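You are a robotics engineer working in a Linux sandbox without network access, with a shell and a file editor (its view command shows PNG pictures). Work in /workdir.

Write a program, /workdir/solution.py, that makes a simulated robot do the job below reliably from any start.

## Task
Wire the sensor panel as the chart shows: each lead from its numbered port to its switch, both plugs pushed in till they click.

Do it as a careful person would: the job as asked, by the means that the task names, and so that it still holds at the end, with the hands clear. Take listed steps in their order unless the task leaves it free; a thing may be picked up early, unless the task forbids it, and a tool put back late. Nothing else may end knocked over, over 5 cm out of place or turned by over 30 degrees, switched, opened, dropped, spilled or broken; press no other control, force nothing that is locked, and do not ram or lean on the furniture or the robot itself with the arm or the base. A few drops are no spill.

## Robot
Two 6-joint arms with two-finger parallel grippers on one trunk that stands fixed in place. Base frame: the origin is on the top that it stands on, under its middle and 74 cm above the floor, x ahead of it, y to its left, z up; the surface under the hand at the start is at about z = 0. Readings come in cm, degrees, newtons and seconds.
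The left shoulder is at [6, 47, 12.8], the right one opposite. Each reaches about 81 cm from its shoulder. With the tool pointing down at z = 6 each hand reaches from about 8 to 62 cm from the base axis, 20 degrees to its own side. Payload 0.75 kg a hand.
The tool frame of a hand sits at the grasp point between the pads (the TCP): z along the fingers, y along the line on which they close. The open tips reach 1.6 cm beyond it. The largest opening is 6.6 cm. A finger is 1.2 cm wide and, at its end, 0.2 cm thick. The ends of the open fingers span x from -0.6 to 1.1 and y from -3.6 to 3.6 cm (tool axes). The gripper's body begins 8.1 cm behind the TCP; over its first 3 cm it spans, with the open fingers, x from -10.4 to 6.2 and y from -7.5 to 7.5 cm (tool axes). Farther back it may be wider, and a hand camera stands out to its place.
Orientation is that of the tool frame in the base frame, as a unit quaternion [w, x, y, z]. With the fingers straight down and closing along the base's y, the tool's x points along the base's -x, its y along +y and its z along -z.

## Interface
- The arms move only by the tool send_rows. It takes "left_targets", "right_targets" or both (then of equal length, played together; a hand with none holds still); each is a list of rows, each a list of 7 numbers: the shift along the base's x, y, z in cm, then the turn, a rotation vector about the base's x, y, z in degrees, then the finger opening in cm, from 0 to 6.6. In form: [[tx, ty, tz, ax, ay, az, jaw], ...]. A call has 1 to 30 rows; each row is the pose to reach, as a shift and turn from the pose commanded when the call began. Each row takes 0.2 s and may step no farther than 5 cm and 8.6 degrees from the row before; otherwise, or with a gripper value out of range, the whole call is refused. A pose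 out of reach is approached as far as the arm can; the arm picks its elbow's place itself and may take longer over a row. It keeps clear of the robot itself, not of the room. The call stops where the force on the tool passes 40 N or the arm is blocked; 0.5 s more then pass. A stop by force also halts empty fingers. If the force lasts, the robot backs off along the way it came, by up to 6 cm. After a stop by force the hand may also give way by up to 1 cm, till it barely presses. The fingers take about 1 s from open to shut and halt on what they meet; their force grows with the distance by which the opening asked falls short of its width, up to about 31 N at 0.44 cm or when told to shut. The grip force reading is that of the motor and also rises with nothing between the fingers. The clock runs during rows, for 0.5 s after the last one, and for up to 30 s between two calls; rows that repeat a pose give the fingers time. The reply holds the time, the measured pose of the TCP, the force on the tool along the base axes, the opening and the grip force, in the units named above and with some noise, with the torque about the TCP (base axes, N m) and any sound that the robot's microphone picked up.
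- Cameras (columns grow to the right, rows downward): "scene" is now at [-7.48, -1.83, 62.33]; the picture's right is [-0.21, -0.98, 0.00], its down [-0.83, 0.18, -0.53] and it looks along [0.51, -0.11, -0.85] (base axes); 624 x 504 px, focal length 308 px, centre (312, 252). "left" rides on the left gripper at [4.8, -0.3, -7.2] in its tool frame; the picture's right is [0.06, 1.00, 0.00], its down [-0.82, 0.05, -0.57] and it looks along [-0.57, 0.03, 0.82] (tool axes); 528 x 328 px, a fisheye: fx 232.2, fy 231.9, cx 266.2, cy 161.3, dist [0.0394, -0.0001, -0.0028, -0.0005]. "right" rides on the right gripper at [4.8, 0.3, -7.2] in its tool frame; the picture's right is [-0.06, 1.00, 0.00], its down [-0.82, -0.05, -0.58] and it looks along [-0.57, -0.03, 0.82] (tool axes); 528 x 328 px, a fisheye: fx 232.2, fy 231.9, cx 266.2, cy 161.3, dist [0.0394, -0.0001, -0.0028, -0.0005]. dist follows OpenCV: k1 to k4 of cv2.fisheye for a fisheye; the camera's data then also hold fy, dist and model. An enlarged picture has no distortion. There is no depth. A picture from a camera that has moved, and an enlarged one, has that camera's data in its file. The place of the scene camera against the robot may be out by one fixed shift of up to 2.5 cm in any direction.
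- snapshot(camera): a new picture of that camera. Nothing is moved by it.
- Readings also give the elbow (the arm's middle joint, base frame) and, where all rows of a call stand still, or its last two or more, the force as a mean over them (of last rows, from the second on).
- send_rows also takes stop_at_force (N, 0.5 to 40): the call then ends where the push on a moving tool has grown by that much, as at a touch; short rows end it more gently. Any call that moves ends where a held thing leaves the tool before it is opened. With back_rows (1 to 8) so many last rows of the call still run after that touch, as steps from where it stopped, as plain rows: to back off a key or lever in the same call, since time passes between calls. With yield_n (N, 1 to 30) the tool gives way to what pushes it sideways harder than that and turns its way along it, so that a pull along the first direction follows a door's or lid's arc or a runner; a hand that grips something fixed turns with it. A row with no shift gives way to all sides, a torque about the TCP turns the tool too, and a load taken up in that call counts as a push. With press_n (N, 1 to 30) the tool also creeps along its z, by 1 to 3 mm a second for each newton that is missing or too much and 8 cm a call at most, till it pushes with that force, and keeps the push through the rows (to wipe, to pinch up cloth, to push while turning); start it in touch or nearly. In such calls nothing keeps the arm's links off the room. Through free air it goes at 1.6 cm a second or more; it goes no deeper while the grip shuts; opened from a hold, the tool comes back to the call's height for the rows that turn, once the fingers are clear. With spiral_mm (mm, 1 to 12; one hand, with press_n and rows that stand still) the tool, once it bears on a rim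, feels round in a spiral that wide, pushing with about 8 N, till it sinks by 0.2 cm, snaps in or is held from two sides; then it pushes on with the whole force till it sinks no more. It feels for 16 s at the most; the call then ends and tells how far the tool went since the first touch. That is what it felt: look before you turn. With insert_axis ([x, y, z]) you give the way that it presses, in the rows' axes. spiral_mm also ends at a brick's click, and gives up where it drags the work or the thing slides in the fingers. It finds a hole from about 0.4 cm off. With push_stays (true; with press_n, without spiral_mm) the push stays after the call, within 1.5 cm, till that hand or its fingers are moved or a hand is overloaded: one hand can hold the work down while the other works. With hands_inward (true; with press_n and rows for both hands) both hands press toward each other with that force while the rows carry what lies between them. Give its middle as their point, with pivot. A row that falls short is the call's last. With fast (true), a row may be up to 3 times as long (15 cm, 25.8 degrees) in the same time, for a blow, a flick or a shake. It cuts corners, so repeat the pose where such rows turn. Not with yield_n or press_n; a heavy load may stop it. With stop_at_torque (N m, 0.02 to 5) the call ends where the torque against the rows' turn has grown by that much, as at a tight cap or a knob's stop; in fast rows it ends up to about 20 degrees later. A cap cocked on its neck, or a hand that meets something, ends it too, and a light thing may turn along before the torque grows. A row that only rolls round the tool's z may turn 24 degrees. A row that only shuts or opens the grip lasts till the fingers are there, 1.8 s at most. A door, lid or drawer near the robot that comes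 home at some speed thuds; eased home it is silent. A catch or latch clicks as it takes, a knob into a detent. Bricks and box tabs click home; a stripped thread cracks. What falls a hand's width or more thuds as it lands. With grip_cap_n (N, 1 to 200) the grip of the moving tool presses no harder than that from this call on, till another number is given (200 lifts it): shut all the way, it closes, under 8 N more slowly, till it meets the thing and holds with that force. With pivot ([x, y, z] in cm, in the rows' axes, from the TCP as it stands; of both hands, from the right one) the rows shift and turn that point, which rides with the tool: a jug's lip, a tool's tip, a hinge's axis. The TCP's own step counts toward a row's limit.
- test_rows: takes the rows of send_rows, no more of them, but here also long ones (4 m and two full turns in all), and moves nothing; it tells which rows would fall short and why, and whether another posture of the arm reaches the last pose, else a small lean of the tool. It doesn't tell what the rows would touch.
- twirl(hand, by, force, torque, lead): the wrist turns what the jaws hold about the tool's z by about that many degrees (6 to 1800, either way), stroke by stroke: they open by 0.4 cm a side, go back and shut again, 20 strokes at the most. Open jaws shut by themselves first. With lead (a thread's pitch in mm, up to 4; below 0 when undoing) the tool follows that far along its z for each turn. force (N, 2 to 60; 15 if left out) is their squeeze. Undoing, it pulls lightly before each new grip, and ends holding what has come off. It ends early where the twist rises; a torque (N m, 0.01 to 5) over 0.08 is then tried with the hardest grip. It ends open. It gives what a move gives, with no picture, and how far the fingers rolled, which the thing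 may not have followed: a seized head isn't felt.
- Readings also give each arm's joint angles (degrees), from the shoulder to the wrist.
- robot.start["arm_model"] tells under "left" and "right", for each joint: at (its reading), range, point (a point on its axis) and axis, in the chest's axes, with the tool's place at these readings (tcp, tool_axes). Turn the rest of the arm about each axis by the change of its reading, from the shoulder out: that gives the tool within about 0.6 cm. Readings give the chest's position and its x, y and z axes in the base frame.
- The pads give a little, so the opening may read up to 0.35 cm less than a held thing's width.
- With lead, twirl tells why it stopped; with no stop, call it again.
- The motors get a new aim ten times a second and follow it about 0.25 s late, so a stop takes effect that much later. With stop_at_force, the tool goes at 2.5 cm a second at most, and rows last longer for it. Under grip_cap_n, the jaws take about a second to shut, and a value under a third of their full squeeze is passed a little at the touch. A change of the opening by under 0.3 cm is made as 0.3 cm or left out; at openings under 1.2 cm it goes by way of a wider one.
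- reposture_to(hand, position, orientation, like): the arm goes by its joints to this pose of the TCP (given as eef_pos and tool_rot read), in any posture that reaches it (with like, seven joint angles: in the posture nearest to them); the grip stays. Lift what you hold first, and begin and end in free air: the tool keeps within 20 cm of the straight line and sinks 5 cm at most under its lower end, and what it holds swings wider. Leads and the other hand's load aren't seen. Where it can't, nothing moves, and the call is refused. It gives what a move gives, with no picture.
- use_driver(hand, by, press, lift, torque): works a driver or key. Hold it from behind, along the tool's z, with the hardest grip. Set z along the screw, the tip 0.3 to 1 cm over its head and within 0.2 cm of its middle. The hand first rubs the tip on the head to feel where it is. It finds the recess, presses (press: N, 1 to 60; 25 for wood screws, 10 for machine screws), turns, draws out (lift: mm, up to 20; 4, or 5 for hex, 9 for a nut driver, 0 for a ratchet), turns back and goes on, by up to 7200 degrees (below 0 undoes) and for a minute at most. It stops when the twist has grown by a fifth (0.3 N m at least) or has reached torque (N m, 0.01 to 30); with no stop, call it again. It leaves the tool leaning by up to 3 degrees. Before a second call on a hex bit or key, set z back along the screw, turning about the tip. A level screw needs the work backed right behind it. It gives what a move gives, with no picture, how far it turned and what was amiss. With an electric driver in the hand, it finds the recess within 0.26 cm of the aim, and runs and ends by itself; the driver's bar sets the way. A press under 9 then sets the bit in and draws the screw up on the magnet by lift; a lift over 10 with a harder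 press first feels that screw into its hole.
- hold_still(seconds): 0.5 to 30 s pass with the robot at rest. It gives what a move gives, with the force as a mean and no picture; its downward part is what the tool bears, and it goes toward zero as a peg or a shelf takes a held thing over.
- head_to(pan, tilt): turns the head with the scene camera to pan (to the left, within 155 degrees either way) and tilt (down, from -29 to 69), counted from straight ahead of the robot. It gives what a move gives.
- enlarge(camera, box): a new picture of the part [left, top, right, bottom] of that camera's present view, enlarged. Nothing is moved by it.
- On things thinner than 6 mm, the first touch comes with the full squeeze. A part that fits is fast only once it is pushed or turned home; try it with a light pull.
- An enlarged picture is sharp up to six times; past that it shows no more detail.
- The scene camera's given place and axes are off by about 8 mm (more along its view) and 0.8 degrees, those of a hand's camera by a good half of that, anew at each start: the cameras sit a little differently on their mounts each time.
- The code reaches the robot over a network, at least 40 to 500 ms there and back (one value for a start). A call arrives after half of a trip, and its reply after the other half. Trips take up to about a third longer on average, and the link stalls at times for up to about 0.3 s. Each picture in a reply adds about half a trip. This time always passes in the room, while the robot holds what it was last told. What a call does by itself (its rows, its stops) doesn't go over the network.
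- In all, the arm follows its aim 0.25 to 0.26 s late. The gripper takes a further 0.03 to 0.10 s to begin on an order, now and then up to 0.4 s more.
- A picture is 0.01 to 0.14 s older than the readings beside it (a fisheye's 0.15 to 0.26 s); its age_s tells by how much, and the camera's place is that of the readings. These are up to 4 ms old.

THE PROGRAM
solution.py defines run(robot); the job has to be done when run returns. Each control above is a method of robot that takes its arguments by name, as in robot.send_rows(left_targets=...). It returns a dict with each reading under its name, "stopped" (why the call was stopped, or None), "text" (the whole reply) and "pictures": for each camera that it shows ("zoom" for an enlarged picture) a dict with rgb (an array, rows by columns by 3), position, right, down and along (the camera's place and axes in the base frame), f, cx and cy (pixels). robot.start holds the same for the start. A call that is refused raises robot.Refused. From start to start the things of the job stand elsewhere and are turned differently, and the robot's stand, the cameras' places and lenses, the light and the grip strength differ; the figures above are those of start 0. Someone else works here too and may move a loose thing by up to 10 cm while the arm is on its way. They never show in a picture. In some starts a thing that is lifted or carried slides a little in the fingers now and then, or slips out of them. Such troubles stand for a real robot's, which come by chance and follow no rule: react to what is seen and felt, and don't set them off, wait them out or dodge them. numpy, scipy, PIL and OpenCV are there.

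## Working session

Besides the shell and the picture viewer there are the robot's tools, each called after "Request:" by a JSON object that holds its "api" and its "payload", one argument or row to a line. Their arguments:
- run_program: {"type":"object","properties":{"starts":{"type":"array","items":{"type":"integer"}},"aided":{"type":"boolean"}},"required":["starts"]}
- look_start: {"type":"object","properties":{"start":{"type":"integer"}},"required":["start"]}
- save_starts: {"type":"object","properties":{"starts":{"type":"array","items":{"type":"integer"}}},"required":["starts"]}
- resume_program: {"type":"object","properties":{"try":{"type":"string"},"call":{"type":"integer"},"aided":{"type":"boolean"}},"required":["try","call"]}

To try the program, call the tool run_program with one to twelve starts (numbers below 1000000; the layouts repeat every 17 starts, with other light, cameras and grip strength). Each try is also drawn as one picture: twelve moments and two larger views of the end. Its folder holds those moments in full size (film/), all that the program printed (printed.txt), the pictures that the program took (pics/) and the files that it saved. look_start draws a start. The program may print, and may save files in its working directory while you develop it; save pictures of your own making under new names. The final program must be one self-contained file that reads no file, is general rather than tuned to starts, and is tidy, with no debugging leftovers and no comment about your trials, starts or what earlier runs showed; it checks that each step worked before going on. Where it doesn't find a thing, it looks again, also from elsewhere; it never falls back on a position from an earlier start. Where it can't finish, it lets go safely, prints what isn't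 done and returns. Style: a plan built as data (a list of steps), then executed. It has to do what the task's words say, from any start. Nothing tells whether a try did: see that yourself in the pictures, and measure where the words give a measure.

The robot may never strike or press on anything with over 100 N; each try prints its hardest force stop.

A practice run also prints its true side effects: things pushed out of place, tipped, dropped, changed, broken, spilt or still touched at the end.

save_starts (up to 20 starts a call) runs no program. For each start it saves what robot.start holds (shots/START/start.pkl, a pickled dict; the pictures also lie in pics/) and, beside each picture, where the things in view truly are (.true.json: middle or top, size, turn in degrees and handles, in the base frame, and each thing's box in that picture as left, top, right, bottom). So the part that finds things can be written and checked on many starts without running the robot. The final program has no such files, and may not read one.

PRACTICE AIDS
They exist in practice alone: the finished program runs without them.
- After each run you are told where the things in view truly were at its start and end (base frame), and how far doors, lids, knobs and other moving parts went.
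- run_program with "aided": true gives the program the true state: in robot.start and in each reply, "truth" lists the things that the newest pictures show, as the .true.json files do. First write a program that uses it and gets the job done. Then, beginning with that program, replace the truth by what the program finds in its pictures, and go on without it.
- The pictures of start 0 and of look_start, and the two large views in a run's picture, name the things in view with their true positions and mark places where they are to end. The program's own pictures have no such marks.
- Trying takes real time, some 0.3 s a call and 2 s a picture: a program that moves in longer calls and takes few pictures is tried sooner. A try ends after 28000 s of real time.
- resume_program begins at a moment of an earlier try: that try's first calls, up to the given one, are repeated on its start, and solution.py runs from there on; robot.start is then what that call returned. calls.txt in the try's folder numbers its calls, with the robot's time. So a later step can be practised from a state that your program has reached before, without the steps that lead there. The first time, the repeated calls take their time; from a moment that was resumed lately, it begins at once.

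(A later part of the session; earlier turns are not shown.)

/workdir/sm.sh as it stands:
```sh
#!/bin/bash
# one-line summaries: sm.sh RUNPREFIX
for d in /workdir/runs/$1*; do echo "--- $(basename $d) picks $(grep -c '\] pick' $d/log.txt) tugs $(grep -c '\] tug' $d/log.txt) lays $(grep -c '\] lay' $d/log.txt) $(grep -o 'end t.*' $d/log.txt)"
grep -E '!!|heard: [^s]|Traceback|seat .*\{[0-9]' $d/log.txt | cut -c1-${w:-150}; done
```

```bash
cd /workdir && ./sm.sh 027 | cut -c1-220 | head -80; wc -l src/*.py
```

```text
--- 027_start1 picks 11 tugs 1 lays 1 end t 731.3
--- 027_start14 picks 11 tugs 4 lays 1 end t 872.8
[354] !! stopped in row 1 (right hand): the force on the tool passed its limit at 49 N (the readings are from after the stop); the commanded pose is n
--- 027_start15 picks 58 tugs 6 lays 2 end t 1919.5
[28] !! the green plug is out of reach
[36] !! the green plug is out of reach
[44] !! the green plug is out of reach
[54] !! the green plug is out of reach
[62] !! the green plug is out of reach
[70] !! the green plug is out of reach
[82] !! stopped in row 9 (left hand): the force on the tool passed its limit at 44 N (the readings are from after the stop); the commanded pose is now
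[92] !! stopped in row 8 (left hand): the force on the tool passed its limit at 50 N (the readings are from after the stop); the commanded pose is now
[102] !! the green plug is out of reach
[110] !! the green plug is out of reach
[118] !! the green plug is out of reach
[128] !! the green plug is out of reach
[136] !! the green plug is out of reach
[144] !! the green plug is out of reach
[156] !! stopped in row 8 (left hand): the force on the tool passed its limit at 44 N (the readings are from after the stop); the commanded pose is no
[168] !! stopped in row 8 (left hand): the force on the tool passed its limit at 40 N (the readings are from after the stop); the commanded pose is no
[387] !! another lead lies across the blue plug
[414] !! stopped in row 13 (right hand): the force on the tool passed its limit at 47 N (the readings are from after the stop); the commanded pose is 
[423]   seat 1:-0.08(0.00) 2:-0.06(-0.00) 5:0.24(0.30) 9:0.11(0.16) {9, 5}
[466]   seat 1:-0.07(0.01) 2:-0.06(-0.00) 5:0.25(0.31) 8:-0.06(0.00) 9:0.14(0.18) {9, 5}
[507]   seat 1:-0.07(0.01) 2:-0.06(0.00) 5:0.26(0.32) 6:-0.09(0.00) 8:-0.05(0.01) 9:0.13(0.18) {9, 5}
[551]   seat 0:-0.08(0.00) 1:-0.09(-0.01) 2:-0.05(0.01) 5:0.27(0.33) 6:-0.08(0.00) 8:-0.06(-0.00) 9:0.12(0.16) {9, 5}
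[558] !! another lead lies across the yellow plug
[566]   seat 0:-0.08(-0.00) 1:-0.09(-0.01) 2:-0.06(0.00) 5:0.27(0.32) 6:-0.08(0.00) 8:-0.06(-0.00) 9:0.13(0.17) {9, 5}
[573] !! another lead lies across the yellow plug
[581]   seat 0:-0.08(-0.00) 1:-0.09(-0.01) 2:-0.05(0.01) 5:0.27(0.33) 6:-0.09(0.00) 8:-0.06(0.00) 9:0.12(0.17) {9, 5}
[651]   seat 0:-0.08(0.00) 1:-0.09(-0.01) 2:-0.06(-0.00) 4:-0.05(0.00) 5:0.27(0.32) 6:-0.09(-0.00) 8:-0.06(-0.00) 9:0.12(0.16) {9, 5}
[657]   seat 0:-0.08(0.00) 1:-0.09(-0.01) 2:-0.06(0.00) 4:-0.05(0.00) 5:0.27(0.32) 6:-0.09(0.00) 8:-0.06(-0.00) 9:0.12(0.16) {9, 5}
[668]    ** ['heard: pop']
[699]   seat 0:-0.08(0.00) 1:-0.09(-0.01) 2:-0.06(-0.00) 4:-0.05(0.00) 5:0.28(0.33) 6:-0.08(0.00) 8:-0.06(0.00) 9:-0.06(0.00) {5}
[710]    ** ['heard: pop']
[747] !! the green plug is out of reach
[759] !! the green plug is out of reach
[771] !! the green plug is out of reach
[781] !! the green plug is out of reach
[789] !! the green plug is out of reach
[797] !! the green plug is out of reach
[807] !! the green plug is out of reach
[815] !! the green plug is out of reach
[829] !! the green plug is out of reach
[841] !! the green plug is out of reach
[853] !! the green plug is out of reach
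[863] !! the green plug is out of reach
[871] !! the green plug is out of reach
[879] !! the green plug is out of reach
[889] !! the green plug is out of reach
[897] !! the green plug is out of reach
[917] !! the green plug is out of reach
[929] !! the green plug is out of reach
[941] !! the green plug is out of reach
[951] !! the green plug is out of reach
[959] !! the green plug is out of reach
[967] !! the green plug is out of reach
[977] !! the green plug is out of reach
[985] !! the green plug is out of reach
[999] !! the green plug is out of reach
[1011] !! the green plug is out of reach
[1023] !! the green plug is out of reach
[1033] !! the green plug is out of reach
[1041] !! the green plug is out of reach
[1049] !! the green plug is out of reach
[1059] !! the green plug is out of reach
--- 027_start16 picks 31 tugs 3 lays 19 end t 1387.2
[31] !! the orange cord isn't where it was
[455] !! stopped in row 6 (left hand): the force on the tool passed its limit at 40 N (the readings are from after the stop); the commanded pose is no
[457] !! the wrist would have to turn over
[464] !! the left arm fell short
[476] !! the yellow plug isn't where it was
[478] !! the left arm fell short
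[479] !! the left arm fell short
[480] !! the left arm fell short
[481] !! the left arm fell short
[482] !! the left arm fell short
[483] !! the left arm fell short
[484] !! the left arm fell short
[485] !! the left arm fell short
   91 src/a_geom.py
    3 src/all.py
  126 src/b_arm.py
  431 src/c_vision.py
  142 src/d_hand.py
    9 src/dev.py
  172 src/e_grasp.py
  590 src/f_job.py
   22 src/hooks.py
 1586 total
```

```bash
cd /workdir && cat src/f_job.py
```

```text
# ---------------------------------------------------------------- the job

class Job:
    """What is known of the bench, and the actions that the plan is made of."""

    def __init__(self, robot):
        self.robot = robot
        self.hands = [Hand(robot, side) for side in SHOULDERS]
        self.scene = self.panel = None
        self.gaze = self.first_gaze = None
        self.scene_shift = np.zeros(3)
        self.wiring, self.loose, self.cords, self.first_outs = {}, {}, {}, {}
        self.daring, self.tugs, self.unseated = Counter(), Counter(), set()

    # ------------------------------------------------------------ moving about

    def way(self, hand, p, R):
        return route(hand.side, hand.joints, inverse(hand.side, p, R), self.panel)

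    def travel(self, hand, p, R, jaw=None):
        hand.follow(self.way(hand, p, R), jaw)

    def can_reach(self, grasp):
        """Whether the arm gets over a plug and down to it without meeting the robot's body."""
        hand, (p, R) = grasp.hand, grasp.pose(grasp.plug)
        try:
            return hand.can_follow(self.way(hand, lifted(self.panel, p, TRAVEL_HEIGHT), R) + [inverse(hand.side, p, R)])
        except (Trouble, self.robot.Refused):
            return False

    def rise(self, hand):
        if hand.p[2] < TRAVEL_HEIGHT - 2:
            hand.glide(lifted(self.panel, hand.p, TRAVEL_HEIGHT), hand.R, 2)

    def park(self):
        """Both hands open and out at the sides, where they hide nothing."""
        for hand in sorted(self.hands, key=lambda hand: hand.p[2]):
            home = np.array([24 if self.panel else 30, np.sign(SHOULDERS[hand.side][1]) * 49, 27])
            if length(hand.p - home) > 4 or hand.width < WIDE - 0.5:
                self.rise(hand)
                self.travel(hand, home, tool(0, 0), WIDE)

    def let_go(self):
        """After trouble: set down what is in the hand and get clear."""
        for hand in self.hands:
            if hand.jaw < 1 and hand.width > 0.3:
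                hand.relax()
                if hand.p[2] > 3:
                    hand.glide(hand.p - np.clip(13 - self.panel.gap(hand.p), 0, None) * self.panel.normal, hand.R)
                    hand.glide(np.r_[hand.p[:2], 2.6], hand.R)
            if hand.jaw < 1:
                hand.set_jaw(2.6)
        self.park()

    # ------------------------------------------------------------ looking

    def zoom(self, low, high):
        """An enlarged picture from the head of a box in the room."""
        uv = self.scene.pixel(box_corners(low, high) - self.scene_shift)
        box = np.clip([uv.min(0), uv.max(0)], 0, self.scene.size).ravel()
        return View(self.robot.enlarge(camera="scene", box=[int(b) for b in box])["pictures"]["zoom"], self.scene_shift)

    def turn_head(self, gaze):
        """Look at the bench in one of a few ways."""
        if gaze != self.gaze:
            pan, tilt = [(0, 56), (0, 49), (12, 58), (-12, 58), (0, 63)][gaze % 5]
            self.robot.head_to(pan=pan, tilt=tilt)
            self.gaze, self.scene = gaze, View(self.robot.snapshot(camera="scene")["pictures"]["scene"])

    def calibrate(self, attempt):
        """Find where each hand's camera really sits, by the open fingers in its picture."""
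        self.park()
        for hand in self.hands:
            finds = [hand.find_fingers()]
            for heading, lean in ((30, 0), (0, -20), (-30, -20)):
                if finds[-1][0] < 0.6:
                    self.travel(hand, hand.p, tool(heading * np.sign(hand.p[1]), lean))
                    finds.append(hand.find_fingers())
            score, hand.camera_shift = max(finds, key=lambda find: find[0])
            if score < 0.4:
                raise Trouble(f"the {hand.side} fingers can't be made out")
        return True

    def read_panel(self, attempt):
        """Find the sockets, and read from the chart which two belong to each lead."""
        self.first_gaze = attempt
        self.turn_head(attempt)
        yellow = cv2.morphologyEx(self.scene.mask("yellow").astype(np.uint8), cv2.MORPH_OPEN, np.ones((3, 3)))
        count, _, sizes, centres = cv2.connectedComponentsWithStats(yellow)
        if count < 2:
            raise Trouble("the panel's hub isn't in view")
        hub = self.scene.hit(centres[1 + np.argmax(sizes[1:, cv2.CC_STAT_AREA])], 7 * UP)
        found, normal = find_sockets([self.zoom(hub + [-8, a, -4], hub + [6, b, 5]) for a, b in ((-4, 30), (-36, 2))], hub)
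        labels = [socket_label(view, centre, normal) for centre, view in found]
        rows = read_chart(self.zoom(hub + [10, -30, -7], hub + [22, 30, 29]), hub + [18, 0, 12])
        colours, ports, switches = zip(*rows)
        ports = match_labels(ports, {k: form for k, (port, form) in enumerate(labels) if port})
        switches = match_labels(switches, {k: form for k, (port, form) in enumerate(labels) if not port})
        self.wiring = {colour: (switch, port) for colour, port, switch in zip(colours, ports, switches)}
        self.panel = Panel(np.array([centre for centre, _ in found]), normal, labels)
        note("wiring", self.wiring, self.panel.sockets[0], heading_of(normal))
        return True

    def measure_panel(self, attempt):
        """Correct the head camera's place by what the hands' cameras see of the panel."""
        sockets, normal = self.panel.sockets, self.panel.normal
        shifts = []
        for hand in self.hands:
            between = (sockets[1:] + sockets[:-1]) / 2
            middle = between[np.argmin(np.abs(between[:, 1] - (0.12 + 0.06 * attempt) * SHOULDERS[hand.side][1]))]
            R = tool(heading_of(normal), LEAN)
            self.travel(hand, lifted(self.panel, middle - 12 * normal, TRAVEL_HEIGHT + 2), R)
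            hand.glide(hand.p - 4 * UP, R)
            view = hand.look(middle + box_corners([0, -11, -2], [0, 11, 2]))
            offsets = [centre - sockets[k] for centre, _, k in sockets_in(view, middle, normal, self.panel.labels) if k is not None]
            if not offsets or length(np.median(offsets, 0)) > 7:
                raise Trouble(f"the {hand.side} hand doesn't see the sockets")
            shifts.append(np.median(offsets, 0))
            self.park()
        shift = np.mean(shifts, 0) * [1, 1, 0]
        note("scene shift", shift, shifts)
        self.scene_shift, self.panel.sockets = self.scene_shift + shift, sockets + shift
        for hand, own in zip(self.hands, shifts):
            hand.panel_shift = own - shift
        return True

    def survey(self, attempt=0):
        """Find all loose plugs and where the leads lie, and see that the plugged ones are still in."""
        self.park()
        self.turn_head(self.first_gaze + attempt)
        panel = self.panel
        front = panel.sockets[:, 0].max()
        views = [self.zoom([2, a, 0], [front + 4, b, 6]) for a, b in ((-5, 54), (-54, 5))]
        bodies = {k: panel.sockets[k] - np.outer(np.linspace(1.6, 3.6, 8), panel.normal) for k in panel.plugged}
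        for k, body in bodies.items():
            shares = [sample(cv2.dilate(view.mask(panel.plugged[k]).astype(np.float32), disc(0.5 * view.scale(body[0]))), view.pixel(body)).mean()
                      for view in views if view.inside(view.pixel(body)).all()]
            if shares and max(shares) < 0.35:
                print(f"The {panel.plugged.pop(k)} plug has come out of its socket.")
                self.unseated.discard(k)
        for colour in self.wiring:
            found, points = [], []
            for view in views:
                taken = np.reshape([view.hit(view.pixel(bodies[k][4]), RADIUS * UP) for k in panel.plugged], (-1, 3))

                def on_top(p):
                    return (panel.gap(p) > -9) & ~panel.hides(view.position, p)

                found += lying_plugs(view, colour, lambda p: on_top(p) & (cdist(p, taken).min(1, initial=9) > 1.7))
                points.append(cord_points(view, colour, on_top))
            self.cords[colour] = np.unique(np.vstack(points), axis=0)
            ends = []
            for plug in sorted(found, key=lambda plug: -plug.score):
                if plug.score > 0.7 and all(length(plug.at(GRIP) - end.at(GRIP)) > 2 for end in ends):
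                    ends.append(plug)
            self.loose[colour] = ends[:sum(k not in panel.plugged for k in self.wiring[colour])]
        if not attempt:
            self.check_seating()
        note("survey", {c[0]: [(*np.round(p.at(GRIP)[:2]).astype(int).tolist(), round(heading_of(p.axis)), round(p.score, 2)) for p in e] for c, e in self.loose.items() if e})
        return True

    def check_seating(self):
        """Look closely whether any plug stands out farther than the others, or than it did when it had just clicked."""
        view, outs = None, {}
        for socket, colour in sorted(self.panel.plugged.items()):
            home = self.panel.seated(socket)
            if view is None or not view.inside(view.pixel(home.at(np.array([-4, 1.5]))), 30).all():
                view = self.zoom(home.origin - [6, 17, 1], home.origin + [4, 2.5, 1])
            seen = fit_plug(view, colour, home)
            if seen.score > 0.4:
                outs[socket] = (home.origin - view.hit(view.pixel(seen.origin), home.origin)) @ home.axis
        changes = {socket: out - self.first_outs.setdefault(socket, out) for socket, out in outs.items()}
        self.unseated = {socket for socket in outs if outs[socket] - np.median([0, *outs.values()]) > 0.2
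                         or changes[socket] - np.median([0, *changes.values()]) > 0.12}
        note("  seat", " ".join(f"{k}:{outs[k]:.2f}({changes[k]:.2f})" for k in outs), self.unseated)

    def ends(self, colour, socket):
        """The end of a lead that goes into this socket, and its other end; a hidden one has no score."""
        panel, cord = self.panel, self.cords[colour]
        other = sum(self.wiring[colour]) - socket
        ends = list(self.loose[colour])
        if other in panel.plugged:
            ends.append(panel.seated(other))
        if not ends or not len(cord):
            raise Trouble(f"no {colour} plug is in view")
        if len(ends) == 1:
            arc = np.nan_to_num(trace(cord, ends[0].at(GRIP)), posinf=0)
            last, before = (cord[np.abs(arc - arc.max() + k) < 2].mean(0) for k in (0, 3))
            ends.insert(0, lying(last, heading_of(last - before)))
        if other not in panel.plugged:
            ends.sort(key=lambda end: end.origin[1] * (socket - other))
        return ends

    def other_leads(self, colour):
        return np.vstack([points for other, points in self.cords.items() if other != colour])

    def look_at_held(self, hand, colour, held, also=()):
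        """The held plug's pose in the hand, and the view that shows it."""
        if hand.width < 1:
            raise Trouble(f"the {colour} plug has slipped out")
        guess = hand.in_room(held)
        view = hand.look([guess.at(-3.6), guess.at(TIP + 0.3), *also])
        held = hand.in_hand(fit_plug(view, colour, guess, held=True))
        note("   held", held.origin, held.axis, round(held.score, 2), "w", hand.width)
        return held, view

    # ------------------------------------------------------------ handling

    def hover(self, grasp):
        """Bring the open hand over a plug; gives the view from there."""
        hand, plug = grasp.hand, grasp.plug
        p, R = grasp.pose(plug)
        self.travel(hand, lifted(self.panel, p, max(TRAVEL_HEIGHT, p[2] + 7)), R, WIDE)
        hand.glide(lifted(self.panel, p, p[2] + 6.3), R)
        hand.learn_sag()
        return hand.look(plug.at(GRIP) + box_corners([-4.5, -4.5, 0], [4.5, 4.5, 0]))

    def pick(self, colour, grasp, wary=False):
        """Take a plug from the top or out of a socket and lift it; gives its pose in the hand. If wary, a crossed one is left."""
        def possible(other):
            p, R = other.pose(seen)
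            q = inverse(hand.side, p, R)
            return leeway(q) > 0 and panel.clearance(gripper_points(p - shift, R, other.opening())) > 0.3 and hand.can_follow([q])

        hand, plug, panel = grasp.hand, grasp.plug, self.panel
        note("pick", colour, hand.side, grasp.skew, grasp.lean, grasp.roll, round(grasp.cost, 1), "gap", round(panel.gap(plug.at(GRIP)), 1))
        view = self.hover(grasp)
        found = lying_plugs(view, colour, lambda points: np.linalg.norm(points - plug.at(GRIP), axis=1) < 4.5, plug.origin[2])
        if not found or found[0].score < 0.5:
            raise Trouble(f"the {colour} plug isn't where it was")
        seen = fit_plug(view, colour, found[0])
        shift = (seen.at(GRIP) - plug.at(GRIP)) * [1, 1, 0]
        note("   seen", seen.origin, round(heading_of(seen.axis)), round(pitch_of(seen.axis)), round(found[0].score, 2), round(seen.score, 2), "shift", shift)
        if length(shift) > 4 or level(heading_of(seen.axis)) @ plug.axis < 0.9:
            raise Trouble(f"the {colour} plug has moved")
        if not possible(grasp):
            alike = (other for other in grasps(panel, hand, seen, shift) if abs(other.skew - grasp.skew) < 35)
            grasp = next(filter(possible, islice(alike, 10)), None)
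            if grasp is None:
                raise Trouble(f"the {colour} plug is out of reach")
            note("   regrasp", grasp.skew, grasp.lean, grasp.roll)
        p, R = grasp.pose(seen)
        over = unit(UP - R[2, 1] * R[:, 1])
        hand.prepare(p, R, -over)
        hand.place(p + 2.8 * over, R, 4.0, share=1)
        view = hand.look([seen.at(s) + side * across(seen.axis)[0] for s in (-4.5, 2.5) for side in (-2, 2)])
        seen = fit_plug(view, colour, seen)
        note("   seen", seen.origin, round(heading_of(seen.axis)), round(pitch_of(seen.axis)), round(seen.score, 2))
        if seen.score < 0.3:
            raise Trouble(f"the {colour} plug isn't where it was")
        if wary and crossed(view, colour, seen, -3.4):
            raise Trouble(f"another lead lies across the {colour} plug")
        along, opening = best_hold(view, colour, seen, grasp)
        p, R = grasp.pose(seen, along)
        hand.place(p + 1.8 * over, R, opening)
        hand.glide(p, R, 0.5)
        note("   down", hand.p - p, "z", hand.p[2])
        hand.set_jaw(0)
        note("   shut", hand.width, hand.p - p)
        if not 1 < hand.width < 1.45:
            hand.set_jaw(opening)
            raise Trouble(f"the fingers didn't close on the {colour} plug alone")
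        if panel.gap(hand.p) < 7:
            hand.glide(lifted(panel, hand.p, max(hand.p[2], 2.6)), hand.R, 1)
        self.rise(hand)
        hand.learn_sag()
        held, view = self.look_at_held(hand, colour, usual_hold(grasp, along))
        if held.score < 0.4:
            held = usual_hold(grasp, along)
        if crossed(view, colour, hand.in_room(held), -2.4):
            raise Trouble(f"another lead came up with the {colour} plug")
        return held

    def lift_out(self, hand, p, R):
        """Lift the whole lead clear of the others, then lay it over them on the way down to a pose."""
< truncated lines 276-305 >
... plug")))
        note("lay", p, round(heading_of(R @ held.axis)))
        self.travel(hand, lifted(panel, p, TRAVEL_HEIGHT), R)
        hand.glide(p + 2 * UP, R)
        hand.learn_sag()
        hand.glide(p + 0.3 * UP, R, 0.6)
        hand.set_jaw(2.8)
        self.rise(hand)

    def cord_grasp(self, colour, stuck):
        """A free piece of cord near a stuck end, how far along it lies, and its grasp; None if there is none."""
        cord, litter = self.cords[colour], self.other_leads(colour)
        arc = trace(cord, stuck.at(GRIP))
        ways = []
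        for place in range(7, 31, 2):
            piece = cord_at(cord, arc, place)
            for heading, hand in product((0, 180), self.hands) if piece else ():
                turned = lying(piece.at(GRIP), heading_of(piece.axis) + heading)
                for grasp in islice(grasps(self.panel, hand, turned), 1):
                    cost = abs(place - 7 - self.tugs[colour] % 3 * 5) / 4 + cramp(hand.side, *grasp.pose(turned)) / 2
                    ways.append((cost + grasp.cost + crowding(litter, turned), place, grasp))
        ways.sort(key=lambda way: way[0])
        return next(((place, grasp) for _, place, grasp in ways[:8] if self.can_reach(grasp)), None)

    def tug(self, colour, stuck, far_end, place, grasp):
        """Draw an end that can't be taken out into the open by its cord."""
        hand, piece, panel, litter = grasp.hand, grasp.plug, self.panel, self.other_leads(colour)
        note("tug", colour, stuck.at(GRIP), place, piece.at(GRIP), round(heading_of(piece.axis)), hand.side, grasp.skew, grasp.lean, grasp.roll)
        p, R = grasp.pose(piece)
        end, ways = stuck.at(GRIP), []
        for x, y in product(range(9, 34, 2), range(-41, 42, 2)):
            middle = np.array([x, y, RADIUS])
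            drawn = length(end - middle) - place
            if 4 < drawn < 24 and (not far_end[2] > 3 or length(middle - far_end) < LEAD_SPAN - place):
                comes = lying(end - drawn * unit(end - middle), heading_of(end - middle))
                turned = about(2, wrap(heading_of(end - middle) - heading_of(end - piece.at(GRIP)))) @ R
                cost = ((drawn - 11) / 6) ** 2 + crowding(litter, comes) + 0.3 * max(10 - panel.gap(comes.origin), 0)
                cost += max(length(end - far_end) - length(comes.origin - far_end), 0) / 4
                ways.append((cost, p + middle - piece.at(GRIP) + UP, turned, comes))

        def further(goal, turned, comes):
            if abs(inverse(hand.side, goal, turned)[5] - inverse(hand.side, p, R)[5]) > 120:
                return np.inf
            cost = pose_cost(panel, hand.side, goal, turned, 3.0)
            return cost if cost == np.inf else cost + min(grasp_cost(panel, taker, comes) for taker in self.hands)

        goal, turned, _ = cheapest(ways, further, f"no room to draw out the {colour} plug")
        note("   to", goal, _.at(GRIP), round(heading_of(_.axis)))
        self.hover(grasp)
        hand.prepare(p, R, -UP)
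        for height in (4.0, 2.2):
            hand.place(p + height * UP, R, 4.0, share=1)
            view = hand.look(piece.at(GRIP) + box_corners([-3, -3, 0], [3, 3, 0]))
            points = cord_points(view, colour, lambda points: np.abs((points - piece.at(GRIP)) @ piece.axis) < 1)
            aside = (points - piece.origin[:2]) @ across(piece.axis)[0][:2]
            if not np.any(np.abs(aside) < 2.5):
                raise Trouble(f"the {colour} cord isn't where it was")
            nearest = aside[np.argmin(np.abs(aside))]
            piece = Plug(piece.origin + aside[np.abs(aside - nearest) < 1].mean() * across(piece.axis)[0], piece.axis)
            p, R = grasp.pose(piece)
        hand.place(p + 1.8 * UP, R, best_hold(view, colour, piece, grasp)[1] - 0.5)
        hand.touch_down(p + 0.6 * UP, R)
        hand.set_jaw(0)
        note("   shut", hand.width, hand.p - p)
        if hand.width < 0.2:
            raise Trouble(f"the fingers missed the {colour} cord")
        hand.glide(hand.p + UP + 0.4 * (goal - hand.p) * [1, 1, 0], R)
        hand.glide(goal, turned, 1)
        hand.set_jaw(2.4)
        self.rise(hand)

    def find_socket(self, hand, colour, held, socket, roll):
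        """Look along the held plug for the socket, told by its label or else by its place."""
        panel, normal = self.panel, self.panel.normal
        centre = panel.sockets[socket] + hand.panel_shift
        spacing = np.sort(np.linalg.norm(panel.sockets - panel.sockets[socket], axis=1))[1]
        for aside in (0, -1.2, 1.2, -2.2, 2.2):
            p, R = pose_for(held, Plug(centre - (TIP + 4) * normal - 0.9 * UP + aside * panel.left, normal), roll)
            hand.prepare(p, R, normal)
            hand.place(p, R, share=1)
            held, view = self.look_at_held(hand, colour, held, [centre + 4.3 * UP])
            for seen, facing, label in sockets_in(view, centre, normal, panel.labels):
                near = np.all(np.abs((seen - centre) @ np.c_[normal, panel.left, UP]) < [3, 0.45 * spacing, 2])
                if label == socket or (label is None and near):
                    return held, seen, facing
                if label is not None:
                    centre = seen + panel.sockets[socket] - panel.sockets[label]
        raise Trouble("the socket isn't where it was expected")

    def line_up(self, hand, colour, held, centre, facing, roll):
        """Bring the pin close before the hole; gives the pose at which it would touch."""
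        R = pose_for(held, Plug(centre, facing), roll)[1]
        for step, (gap, drop) in enumerate([(2.2, 0.7), (0.9, 0), (0.4, 0), (0.3, 0), (0.3, 0), (0.3, 0)]):
            hand.place(centre - gap * facing - drop * UP - R @ held.at(TIP), R)
            held, view = self.look_at_held(hand, colour, held, [centre + 2 * UP])
            if drop:
                holes = view.hit(view.pixel(find_holes(view, centre)), centre, facing)
                centre = min(holes, key=lambda hole: length(hole - centre), default=centre)
                centre, facing, score = fit_ring(view, centre, facing, 2)
                R = pose_for(held, Plug(centre, facing), roll)[1]
            else:
                centre, _, score = fit_ring(view, centre, facing, 0.01, (0, 181))
            miss = centre - hand.in_room(held).at(TIP)
            aside = miss - (miss @ facing) * facing
            note("   ring", centre, round(heading_of(facing), 1), round(pitch_of(facing), 1), round(score, 2), "miss", round(miss @ facing, 2), aside)
            if held.score < 0.35 or score < 0.35:
                raise Trouble("the pin or the socket can't be seen well")
            if step >= 2 and length(aside) < 0.03 + 0.02 * step:
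                break
        return held, centre, hand.p + aside + (miss @ facing) * self.panel.normal, R

    def push_home(self, hand, held, touch, R):
        """Push straight in with a growing force; tells whether the plug clicked home."""
        normal, clicks = self.panel.normal, hand.clicks
        hand.glide(touch, R, 0.15)
        offset, steer = hand.sag + hand.way * BAND / 2, np.zeros(6)
        for force in range(2, 25, 2):
            depth = (hand.p - touch) @ normal
            if hand.clicks > clicks or (force > 8 and depth < 0.15):
                break
            line = inverse(hand.side, touch + depth * normal, R)
            steer -= 0.3 * (hand.joints - line)
            load = joint_torques(hand.side, line, held.at(GRIP), force * normal) / STIFFNESS
            aim = inverse(hand.side, touch + (depth + 0.2) * normal, R) + offset + load + steer
            try:
                hand.play([(hand.aim + aim) / 2, aim, aim])
            except Trouble:
                break
            note("   push", force, hand.p - touch, turn_vector(hand.R @ R.T), hand.clicks > clicks)
        hand.relax()
        return hand.clicks > clicks

    def insert(self, hand, colour, held, socket, roll, whole):
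        """Carry a held plug to its socket and push it home; whole tells that its lead is to be lifted out first."""
        panel = self.panel
        note("insert", colour, socket, hand.side, roll)
        centre = panel.sockets[socket] + hand.panel_shift
        p, R = pose_for(held, Plug(centre - (TIP + 5) * panel.normal, panel.normal), roll)
        (self.lift_out if whole else self.travel)(hand, lifted(panel, p, TRAVEL_HEIGHT), R)
        hand.glide(p, R)
        hand.learn_sag()
        held, centre, facing = self.find_socket(hand, colour, held, socket, roll)
        for _ in range(3):
            held, centre, touch, R = self.line_up(hand, colour, held, centre, facing, roll)
            if self.push_home(hand, held, touch, R):
                panel.plugged[socket] = colour
                self.first_outs.pop(socket, None)
                hand.set_jaw(2.1)
                hand.glide(hand.p - 3 * hand.R[:, 2], hand.R, 1)
                self.rise(hand)
                return
            hand.glide(touch - 2 * panel.normal, R, 0.5)
            held = self.look_at_held(hand, colour, held)[0]
        raise Trouble(f"the {colour} plug didn't click in")

    # ------------------------------------------------------------ the step for one plug

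    def choose_grasp(self, colour, ends, socket):
        """The best grasp of one of these ends, or None; a hand that can't go on to the socket counts as a detour."""
        def cost(grasp):
            return grasp.cost + crowds[id(grasp.plug)] + (detours[grasp.hand] if abs(grasp.lean - LEAN) < 10 else DETOUR)

        detours = {hand: min(best_entry(self.panel, hand, socket)[0], DETOUR) for hand in self.hands}
        crowds = {id(end): min(crowding(self.other_leads(colour), end), 8) for end in ends}
        choices = [grasp for hand, end in product(self.hands, ends) for grasp in islice(grasps(self.panel, hand, end), 8)]
        grasp = next(filter(self.can_reach, sorted(choices, key=cost)[:12]), None)
        if grasp:
            note("   crowd", crowds[id(grasp.plug)], "detour", detours[grasp.hand])
            grasp.cost += crowds[id(grasp.plug)]
        return grasp

    def reseat(self, colour, socket):
        """Draw a plug that isn't home out of its socket and push it in anew."""
        print(f"The {colour} plug isn't home in its socket.")
        panel = self.panel
        del panel.plugged[socket]
        try:
            grasp = self.choose_grasp(colour, [panel.seated(socket)], socket)
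            if not grasp:
                raise Trouble(f"the {colour} plug can't be taken in its socket")
            held = self.pick(colour, grasp)
        except Trouble:
            panel.plugged[socket] = colour
            raise
        self.unseated.discard(socket)
        self.insert(grasp.hand, colour, held, socket, best_entry(panel, grasp.hand, socket, held)[1], False)

    def plug_in(self, attempt, colour, socket):
        """Bring one end of a lead into its socket, or else to a better place to start from."""
        panel = self.panel
        self.survey(attempt // 3)
        if socket in self.unseated:
            self.reseat(colour, socket)
        if socket in panel.plugged:
            return True
        plug, other = self.ends(colour, socket)
        whole = colour not in panel.plugged.values()
        grasp = self.choose_grasp(colour, [end for end in (plug, other) if end.score], socket)
        if not grasp or grasp.cost > FAIR + self.daring[colour]:
            if grasp and grasp.plug is other:
                plug, other = other, plug
            cord = self.cord_grasp(colour, plug)
            self.daring[colour] = max(self.daring[colour], 0) + 5
            self.tugs[colour] += 1
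            if cord:
                self.tug(colour, plug, other.at(GRIP), *cord)
                return False
        if not grasp:
            raise Trouble(f"the {colour} lead can't be taken where it lies")
        hand, taker = grasp.hand, min(self.hands, key=lambda hand: best_entry(panel, hand, socket))
        wary, self.daring[colour] = self.daring[colour] <= 0, min(self.daring[colour], 0) - 4
        held = self.pick(colour, grasp, wary)
        self.daring[colour] = self.tugs[colour] = 0
        cost, roll = best_entry(panel, hand, socket, held)
        if held.score and hand.width < 1.45 and cost < DETOUR and well_held(held):
            self.insert(hand, colour, held, socket, roll, whole)
        elif whole:
            outward = np.sign(SHOULDERS[hand.side][1])
            near = lying([panel.sockets[:, 0].mean() - 17, 21 * outward], 60 * outward)
            p, R = pose_for(held, near)
            self.lift_out(hand, lifted(panel, p, TRAVEL_HEIGHT), R)
            self.lay_down(hand, colour, held, near, lying(near.origin - [0, 36 * outward, 0], -90 * outward), hand)
        else:
            self.lay_down(hand, colour, held, plug, other, taker)
        return socket in panel.plugged

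    def open_sockets(self):
        return [(colour, socket) for colour, pair in self.wiring.items() for socket in pair
                if socket not in self.panel.plugged or socket in self.unseated]


# ---------------------------------------------------------------- the plan

FIRST_STEPS = [(Job.calibrate,), (Job.read_panel,), (Job.measure_panel,), (Job.survey,)]


def wiring_steps(job):
    """Lead by lead, the one nearest to the panel first: its switch, then its port; at last a check."""
    def distance(item):
        return np.mean([job.panel.gap(end.origin) for end in job.loose[item[0]]] or 0)

    return [(Job.plug_in, *item) for item in sorted(job.open_sockets(), key=distance)] + [(Job.survey,)]


def execute(job, plan, attempts=8):
    """Do each step till it reports that it is done; gives the steps that never did."""
    failed = []
    for step in plan:
        action, *arguments = step
        for attempt in range(attempts):
            note("==", action.__name__, *arguments, attempt)
            try:
                if action(job, attempt, *arguments):
                    break
            except (Trouble, job.robot.Refused) as trouble:
                print(f"{action.__name__}: {trouble}")
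                note("!!", trouble)
                recover(job)
        else:
            failed.append(step)
    return failed


def recover(job):
    for _ in range(3):
        try:
            return job.let_go()
        except (Trouble, job.robot.Refused) as trouble:
            print(f"let_go: {trouble}")
            note("!!", trouble)


def run(robot):
    job = Job(robot)
    for step in FIRST_STEPS:
        if execute(job, [step]):
            print(f"Nothing is wired: {step[0].__name__} failed.")
            return
    for _ in range(3):
        if job.open_sockets():
            execute(job, wiring_steps(job))
    recover(job)
    for colour, socket in job.open_sockets():
        print(f"Not done: the {colour} lead isn't in socket {socket + 1} from the left.")
    if not job.open_sockets():
        print("All leads are plugged in as the chart shows.")
```

```bash
cd /workdir && sed -n 272,308p src/f_job.py; cat src/e_grasp.py
```

```text
        return held

    def lift_out(self, hand, p, R):
        """Lift the whole lead clear of the others, then lay it over them on the way down to a pose."""
        shoulder = SHOULDERS[hand.side]
        up = np.array([min(hand.p[0], 24), hand.p[1], 26])
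        if leeway(inverse(hand.side, up, hand.R)) > 0 and hand.can_follow([inverse(hand.side, up, hand.R)]):
            hand.glide(up, hand.R, 2)
        span = np.array([max(18, self.panel.sockets[:, 0].mean() - 18), p[1] - 30 * np.sign(shoulder[1]), 0]) - shoulder * [1, 1, 0]
        top = shoulder * [1, 1, 0] + np.clip(length(span), 38, 57) * unit(span) + HANG_HEIGHT * UP
        turned = tool(heading_of(span), 86)
        hand.sweep(self.way(hand, top, turned))
        spin = turn_vector(R @ turned.T)
        hand.sweep([inverse(hand.side, top + (p - top) * [np.sin(a), np.sin(a), 1 - np.cos(a)], turn(spin * a * 2 / np.pi) @ turned)
                    for a in np.linspace(0, np.pi / 2, 21)[1:]])

    def lay_down(self, hand, colour, held, near, far_end, taker):
        """Lay the held plug on a free spot near a given pose, where the taker can grasp it squarely."""
        panel, litter = self.panel, self.other_leads(colour)
        spots = []
        for gap, y, heading in product(range(11, 28, 2), range(-39, 40, 3), range(-135, 136, 15)):
            middle = np.array([panel.sockets[:, 0].mean() - gap, y, RADIUS])
            span = (middle - far_end.at(-4)) * [1, 1, 0]
            if length(span) < LEAD_SPAN - 3 and middle[0] > 11:
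                bend = abs(wrap(heading - heading_of(span)))
                cost = length(middle - near.at(GRIP)) / 8 + (wrap(heading - heading_of(near.axis)) / 90) ** 2 + (bend / 90) ** 2
                spots.append((cost, middle, heading))

        def further(middle, heading):
            spot = lying(middle, heading)
            cost = pose_cost(panel, hand.side, *pose_for(held, spot), 3.0)
            return cost if cost == np.inf else cost + crowding(litter, spot) + square_cost(panel, taker, spot)

        p, R = pose_for(held, lying(*cheapest(spots, further, f"no place to lay the {colour} plug")))
        note("lay", p, round(heading_of(R @ held.axis)))
        self.travel(hand, lifted(panel, p, TRAVEL_HEIGHT), R)
        hand.glide(p + 2 * UP, R)
# ---------------------------------------------------------------- choosing poses

LEAN, TRAVEL_HEIGHT, HANG_HEIGHT, LEAD_SPAN, BITE = 28, 12.0, 53.0, 44.0, 0.85
DETOUR, FAIR = 9.0, 6.5  # Costs: of passing a lead to the other hand, and of the worst grasp that is tried without a tug.


@dataclass
class Grasp:
    """A way to take a plug: the tool is turned from the plug's heading by skew, leans along it and rolls about it."""
    hand: Hand
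    skew: float
    lean: float
    roll: float
    plug: Plug = None
    cost: float = 0.0

    def opening(self, play=1.3):
        skew = np.radians(abs(self.skew))
        return 2 * RADIUS / np.cos(skew) + 1.3 * np.tan(skew) + play

    def pose(self, plug, along=GRIP):
        """The pose at which the pads close on the plug with the fingertips down on the top."""
        R = tool(heading_of(plug.axis) + self.skew, self.lean + np.clip(pitch_of(plug.axis), -28, 10), self.roll)
        lowest = (box_corners([-0.52, -0.85, 1.6], [0.5, 0.85, 1.6]) @ R[2]).min()
        return plug.at(along) - R @ [0.3, 0, (lowest + BITE) / R[2, 2]], R


def awkwardness(skew, lean, roll):
    return (skew / 16) ** 2 + ((lean - LEAN) / 10) ** 2 + (roll / 9) ** 2


WAYS = sorted(product((0, -10, 10, -20, 20, -32, 32, -45, 45), (LEAN, 22, 35, 12, 42, 0), (0, -8, 8, -15, 15)), key=lambda way: awkwardness(*way))


def lifted(panel, p, height):
    """A place at this height over p, drawn back if the panel is close."""
    return np.r_[p[:2], height] - np.clip(9 - panel.gap(p), 0, 3) * panel.normal


def pose_cost(panel, side, p, R, opening, shift=0.0):
    """What speaks against working at this pose; infinite where the arm can't get there or the gripper has no room."""
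    q = inverse(side, p, R)
    behind_mast = p[0] < 13 and p[1] * np.sign(SHOULDERS[side][1]) < -7
    if leeway(q) < 1 or behind_mast:
        return np.inf
    above = inverse(side, lifted(panel, p - shift, TRAVEL_HEIGHT) + shift, R)
    room = panel.clearance(gripper_points(p - shift, R, opening))
    if leeway(above) < -3 or abs(above[5] - q[5]) > 90 or room < 0.5:
        return np.inf
    return 3 * max(2.2 - room, 0) ** 2 + (max(8 - leeway(q), 0) / 5) ** 2


def grasps(panel, hand, plug, shift=0.0):
    """The grasps of a lying plug by this hand, the least awkward first."""
    found = []
    for way in WAYS:
        found.sort(key=lambda grasp: grasp.cost)
        while found and found[0].cost <= awkwardness(*way):
            yield found.pop(0)
        grasp = Grasp(hand, *way, plug)
        grasp.cost = awkwardness(*way) + pose_cost(panel, hand.side, *grasp.pose(plug), grasp.opening(), shift)
        if grasp.cost < np.inf:
            found.append(grasp)
    yield from sorted(found, key=lambda grasp: grasp.cost)


def square_cost(panel, hand, plug):
    """What speaks against taking a plug squarely, even if it comes to lie a little turned."""
    return sum(pose_cost(panel, hand.side, *Grasp(hand, skew, LEAN, 0).pose(plug), 3.0) for skew in (0, -15, 15))


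def grasp_cost(panel, hand, plug):
    """What speaks against taking a plug that may come to lie about here, by the best of a few grasps."""
    ways = [Grasp(hand, *way) for way in WAYS[:30:3]]
    costs = sorted(awkwardness(way.skew, way.lean, way.roll) + pose_cost(panel, hand.side, *way.pose(plug), 3.0) for way in ways)
    return np.minimum(costs[:4], 15).mean() + max(26 - length((plug.origin - SHOULDERS[hand.side])[:2]), 0)


def pose_for(held, target, roll=0.0):
    """The tool's pose that brings a held plug to the target."""
    R = tool(heading_of(target.axis), LEAN)
    R = turn(roll * target.axis) @ aligning(R @ held.axis, target.axis) @ R
    return target.origin - R @ held.origin, R


def usual_hold(grasp, along=GRIP):
    """How a plug lies in the hand once the pads have closed on it and squared it."""
    plug = Plug(np.zeros(3), level(0))
    p, R = Grasp(grasp.hand, 0, grasp.lean, grasp.roll).pose(plug, along)
    return Plug(-p @ R, plug.axis @ R)


def well_held(held):
    """Whether a plug sits in the fingers so that it can be pushed, and the socket seen past it."""
    grip = held.at((0.3 - held.origin[0]) / min(held.axis[0], -0.1))
    return 17 < pitch_of(held.axis) < 39 and abs(held.axis[1]) < 0.15 and grip[2] < 1.6 and -2.3 < (grip - held.origin) @ held.axis < -0.2


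def best_entry(panel, hand, socket, held=None):
    """Cost and roll of the best way for this hand to push a plug into a socket."""
    held = held or usual_hold(Grasp(hand, 0, LEAN, 0))
    ways = []
    for roll in (0, -8, 8, -16, 16, -24, 24):
        p, R = pose_for(held, panel.seated(socket), roll)
        room = panel.clearance(gripper_points(p, R, 2.0))
        reach = min(leeway(inverse(hand.side, p + step, R)) for step in (0 * UP, (TRAVEL_HEIGHT - p[2]) * UP - 7 * panel.normal))
        cost = (roll / 10) ** 2 + (max(10 - reach, 0) / 4) ** 2 + 3 * max(1 - room, 0) ** 2
        ways.append((cost if reach > 1 and room > 0.3 else np.inf, roll))
    return min(ways)


def crowding(litter, plug):
    """What speaks against taking or laying a plug here, for the other leads that lie close."""
    points = plug.at(np.array([-3.0, -2, -1, 0, 1]))[:, :2]
    distance = np.linalg.norm(points[:, None] - litter, axis=-1).min(1, initial=9)
    return float(np.sum([0.4, 1, 1, 1, 0.4] * np.clip(2.4 - distance, 0, None) ** 2) / 2)


def best_hold(view, colour, plug, grasp):
    """The place along the plug and the opening at which the fingers keep best clear of other leads."""
    others = view.other_colours(colour)
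    forward_, left = level(heading_of(plug.axis) + grasp.skew), level(heading_of(plug.axis) + grasp.skew + 90)
    ways = []
    for along, play in product((GRIP, GRIP + 0.5, GRIP - 0.5), (1.3, 0.7)):
        reach = grasp.opening(play) / 2 + 0.4
        a, b = np.meshgrid(np.linspace(-1, 0.7, 10), np.r_[np.arange(0.75, reach, 0.1), -np.arange(0.75, reach, 0.1)])
        points = plug.at(along) + a[..., None] * forward_ + b[..., None] * left - 0.3 * UP
        covered = sample(others, view.pixel(points)).sum() * 0.019
        ways.append((covered + 0.08 * abs(along - GRIP) + 0.06 * (play < 1), along, grasp.opening(play)))
    note("   hold", np.array(min(ways)))
    return min(ways)[1:]


def cheapest(ways, further, trouble):
    """Of ways given as (cost, *details), the details of the cheapest once further(*details) is added to its cost."""
    best, least = None, np.inf
    for cost, *details in sorted(ways, key=lambda way: way[0]):
        if cost >= least:
            break
        cost += further(*details)
        if cost < least:
            best, least = details, cost
    if best is None:
        raise Trouble(trouble)
    note("   cheapest", least)
    return best


def lying(middle, heading):
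    """A plug that lies level with its middle over this place."""
    return Plug(np.r_[middle[:2], RADIUS] - GRIP * level(heading), level(heading))


def trace(points, start):
    """How far along a cord each of its points lies from the given place; it may be hidden for a short way."""
    apart = cdist(points, points)
    steps = np.where(apart < 2, apart, np.where(apart < 6, 1.5 * apart, 0))
    return dijkstra(steps, indices=np.argmin(np.linalg.norm(points - start[:2], axis=1)))


def cord_at(points, arc, place):
    """The piece of a traced cord at a place along it, as a plug that points on along the cord; None where it is hidden."""
    behind, here, ahead = (points[np.abs(arc - place - k) < 0.8] for k in (-1.5, 0, 1.5))
    if min(len(behind), len(here), len(ahead)) < 2:
        return None
    return lying(here.mean(0), heading_of(ahead.mean(0) - behind.mean(0)))


def cord_points(view, colour, allowed):
    """Where a colour covers the top, as points on a grid."""
    points = view.hit(np.argwhere(depth_in(view.mask(colour)) > 1)[:, ::-1], 0.4 * UP)
    return np.unique(np.round(points[allowed(points), :2] / 0.4), axis=0) * 0.4
```

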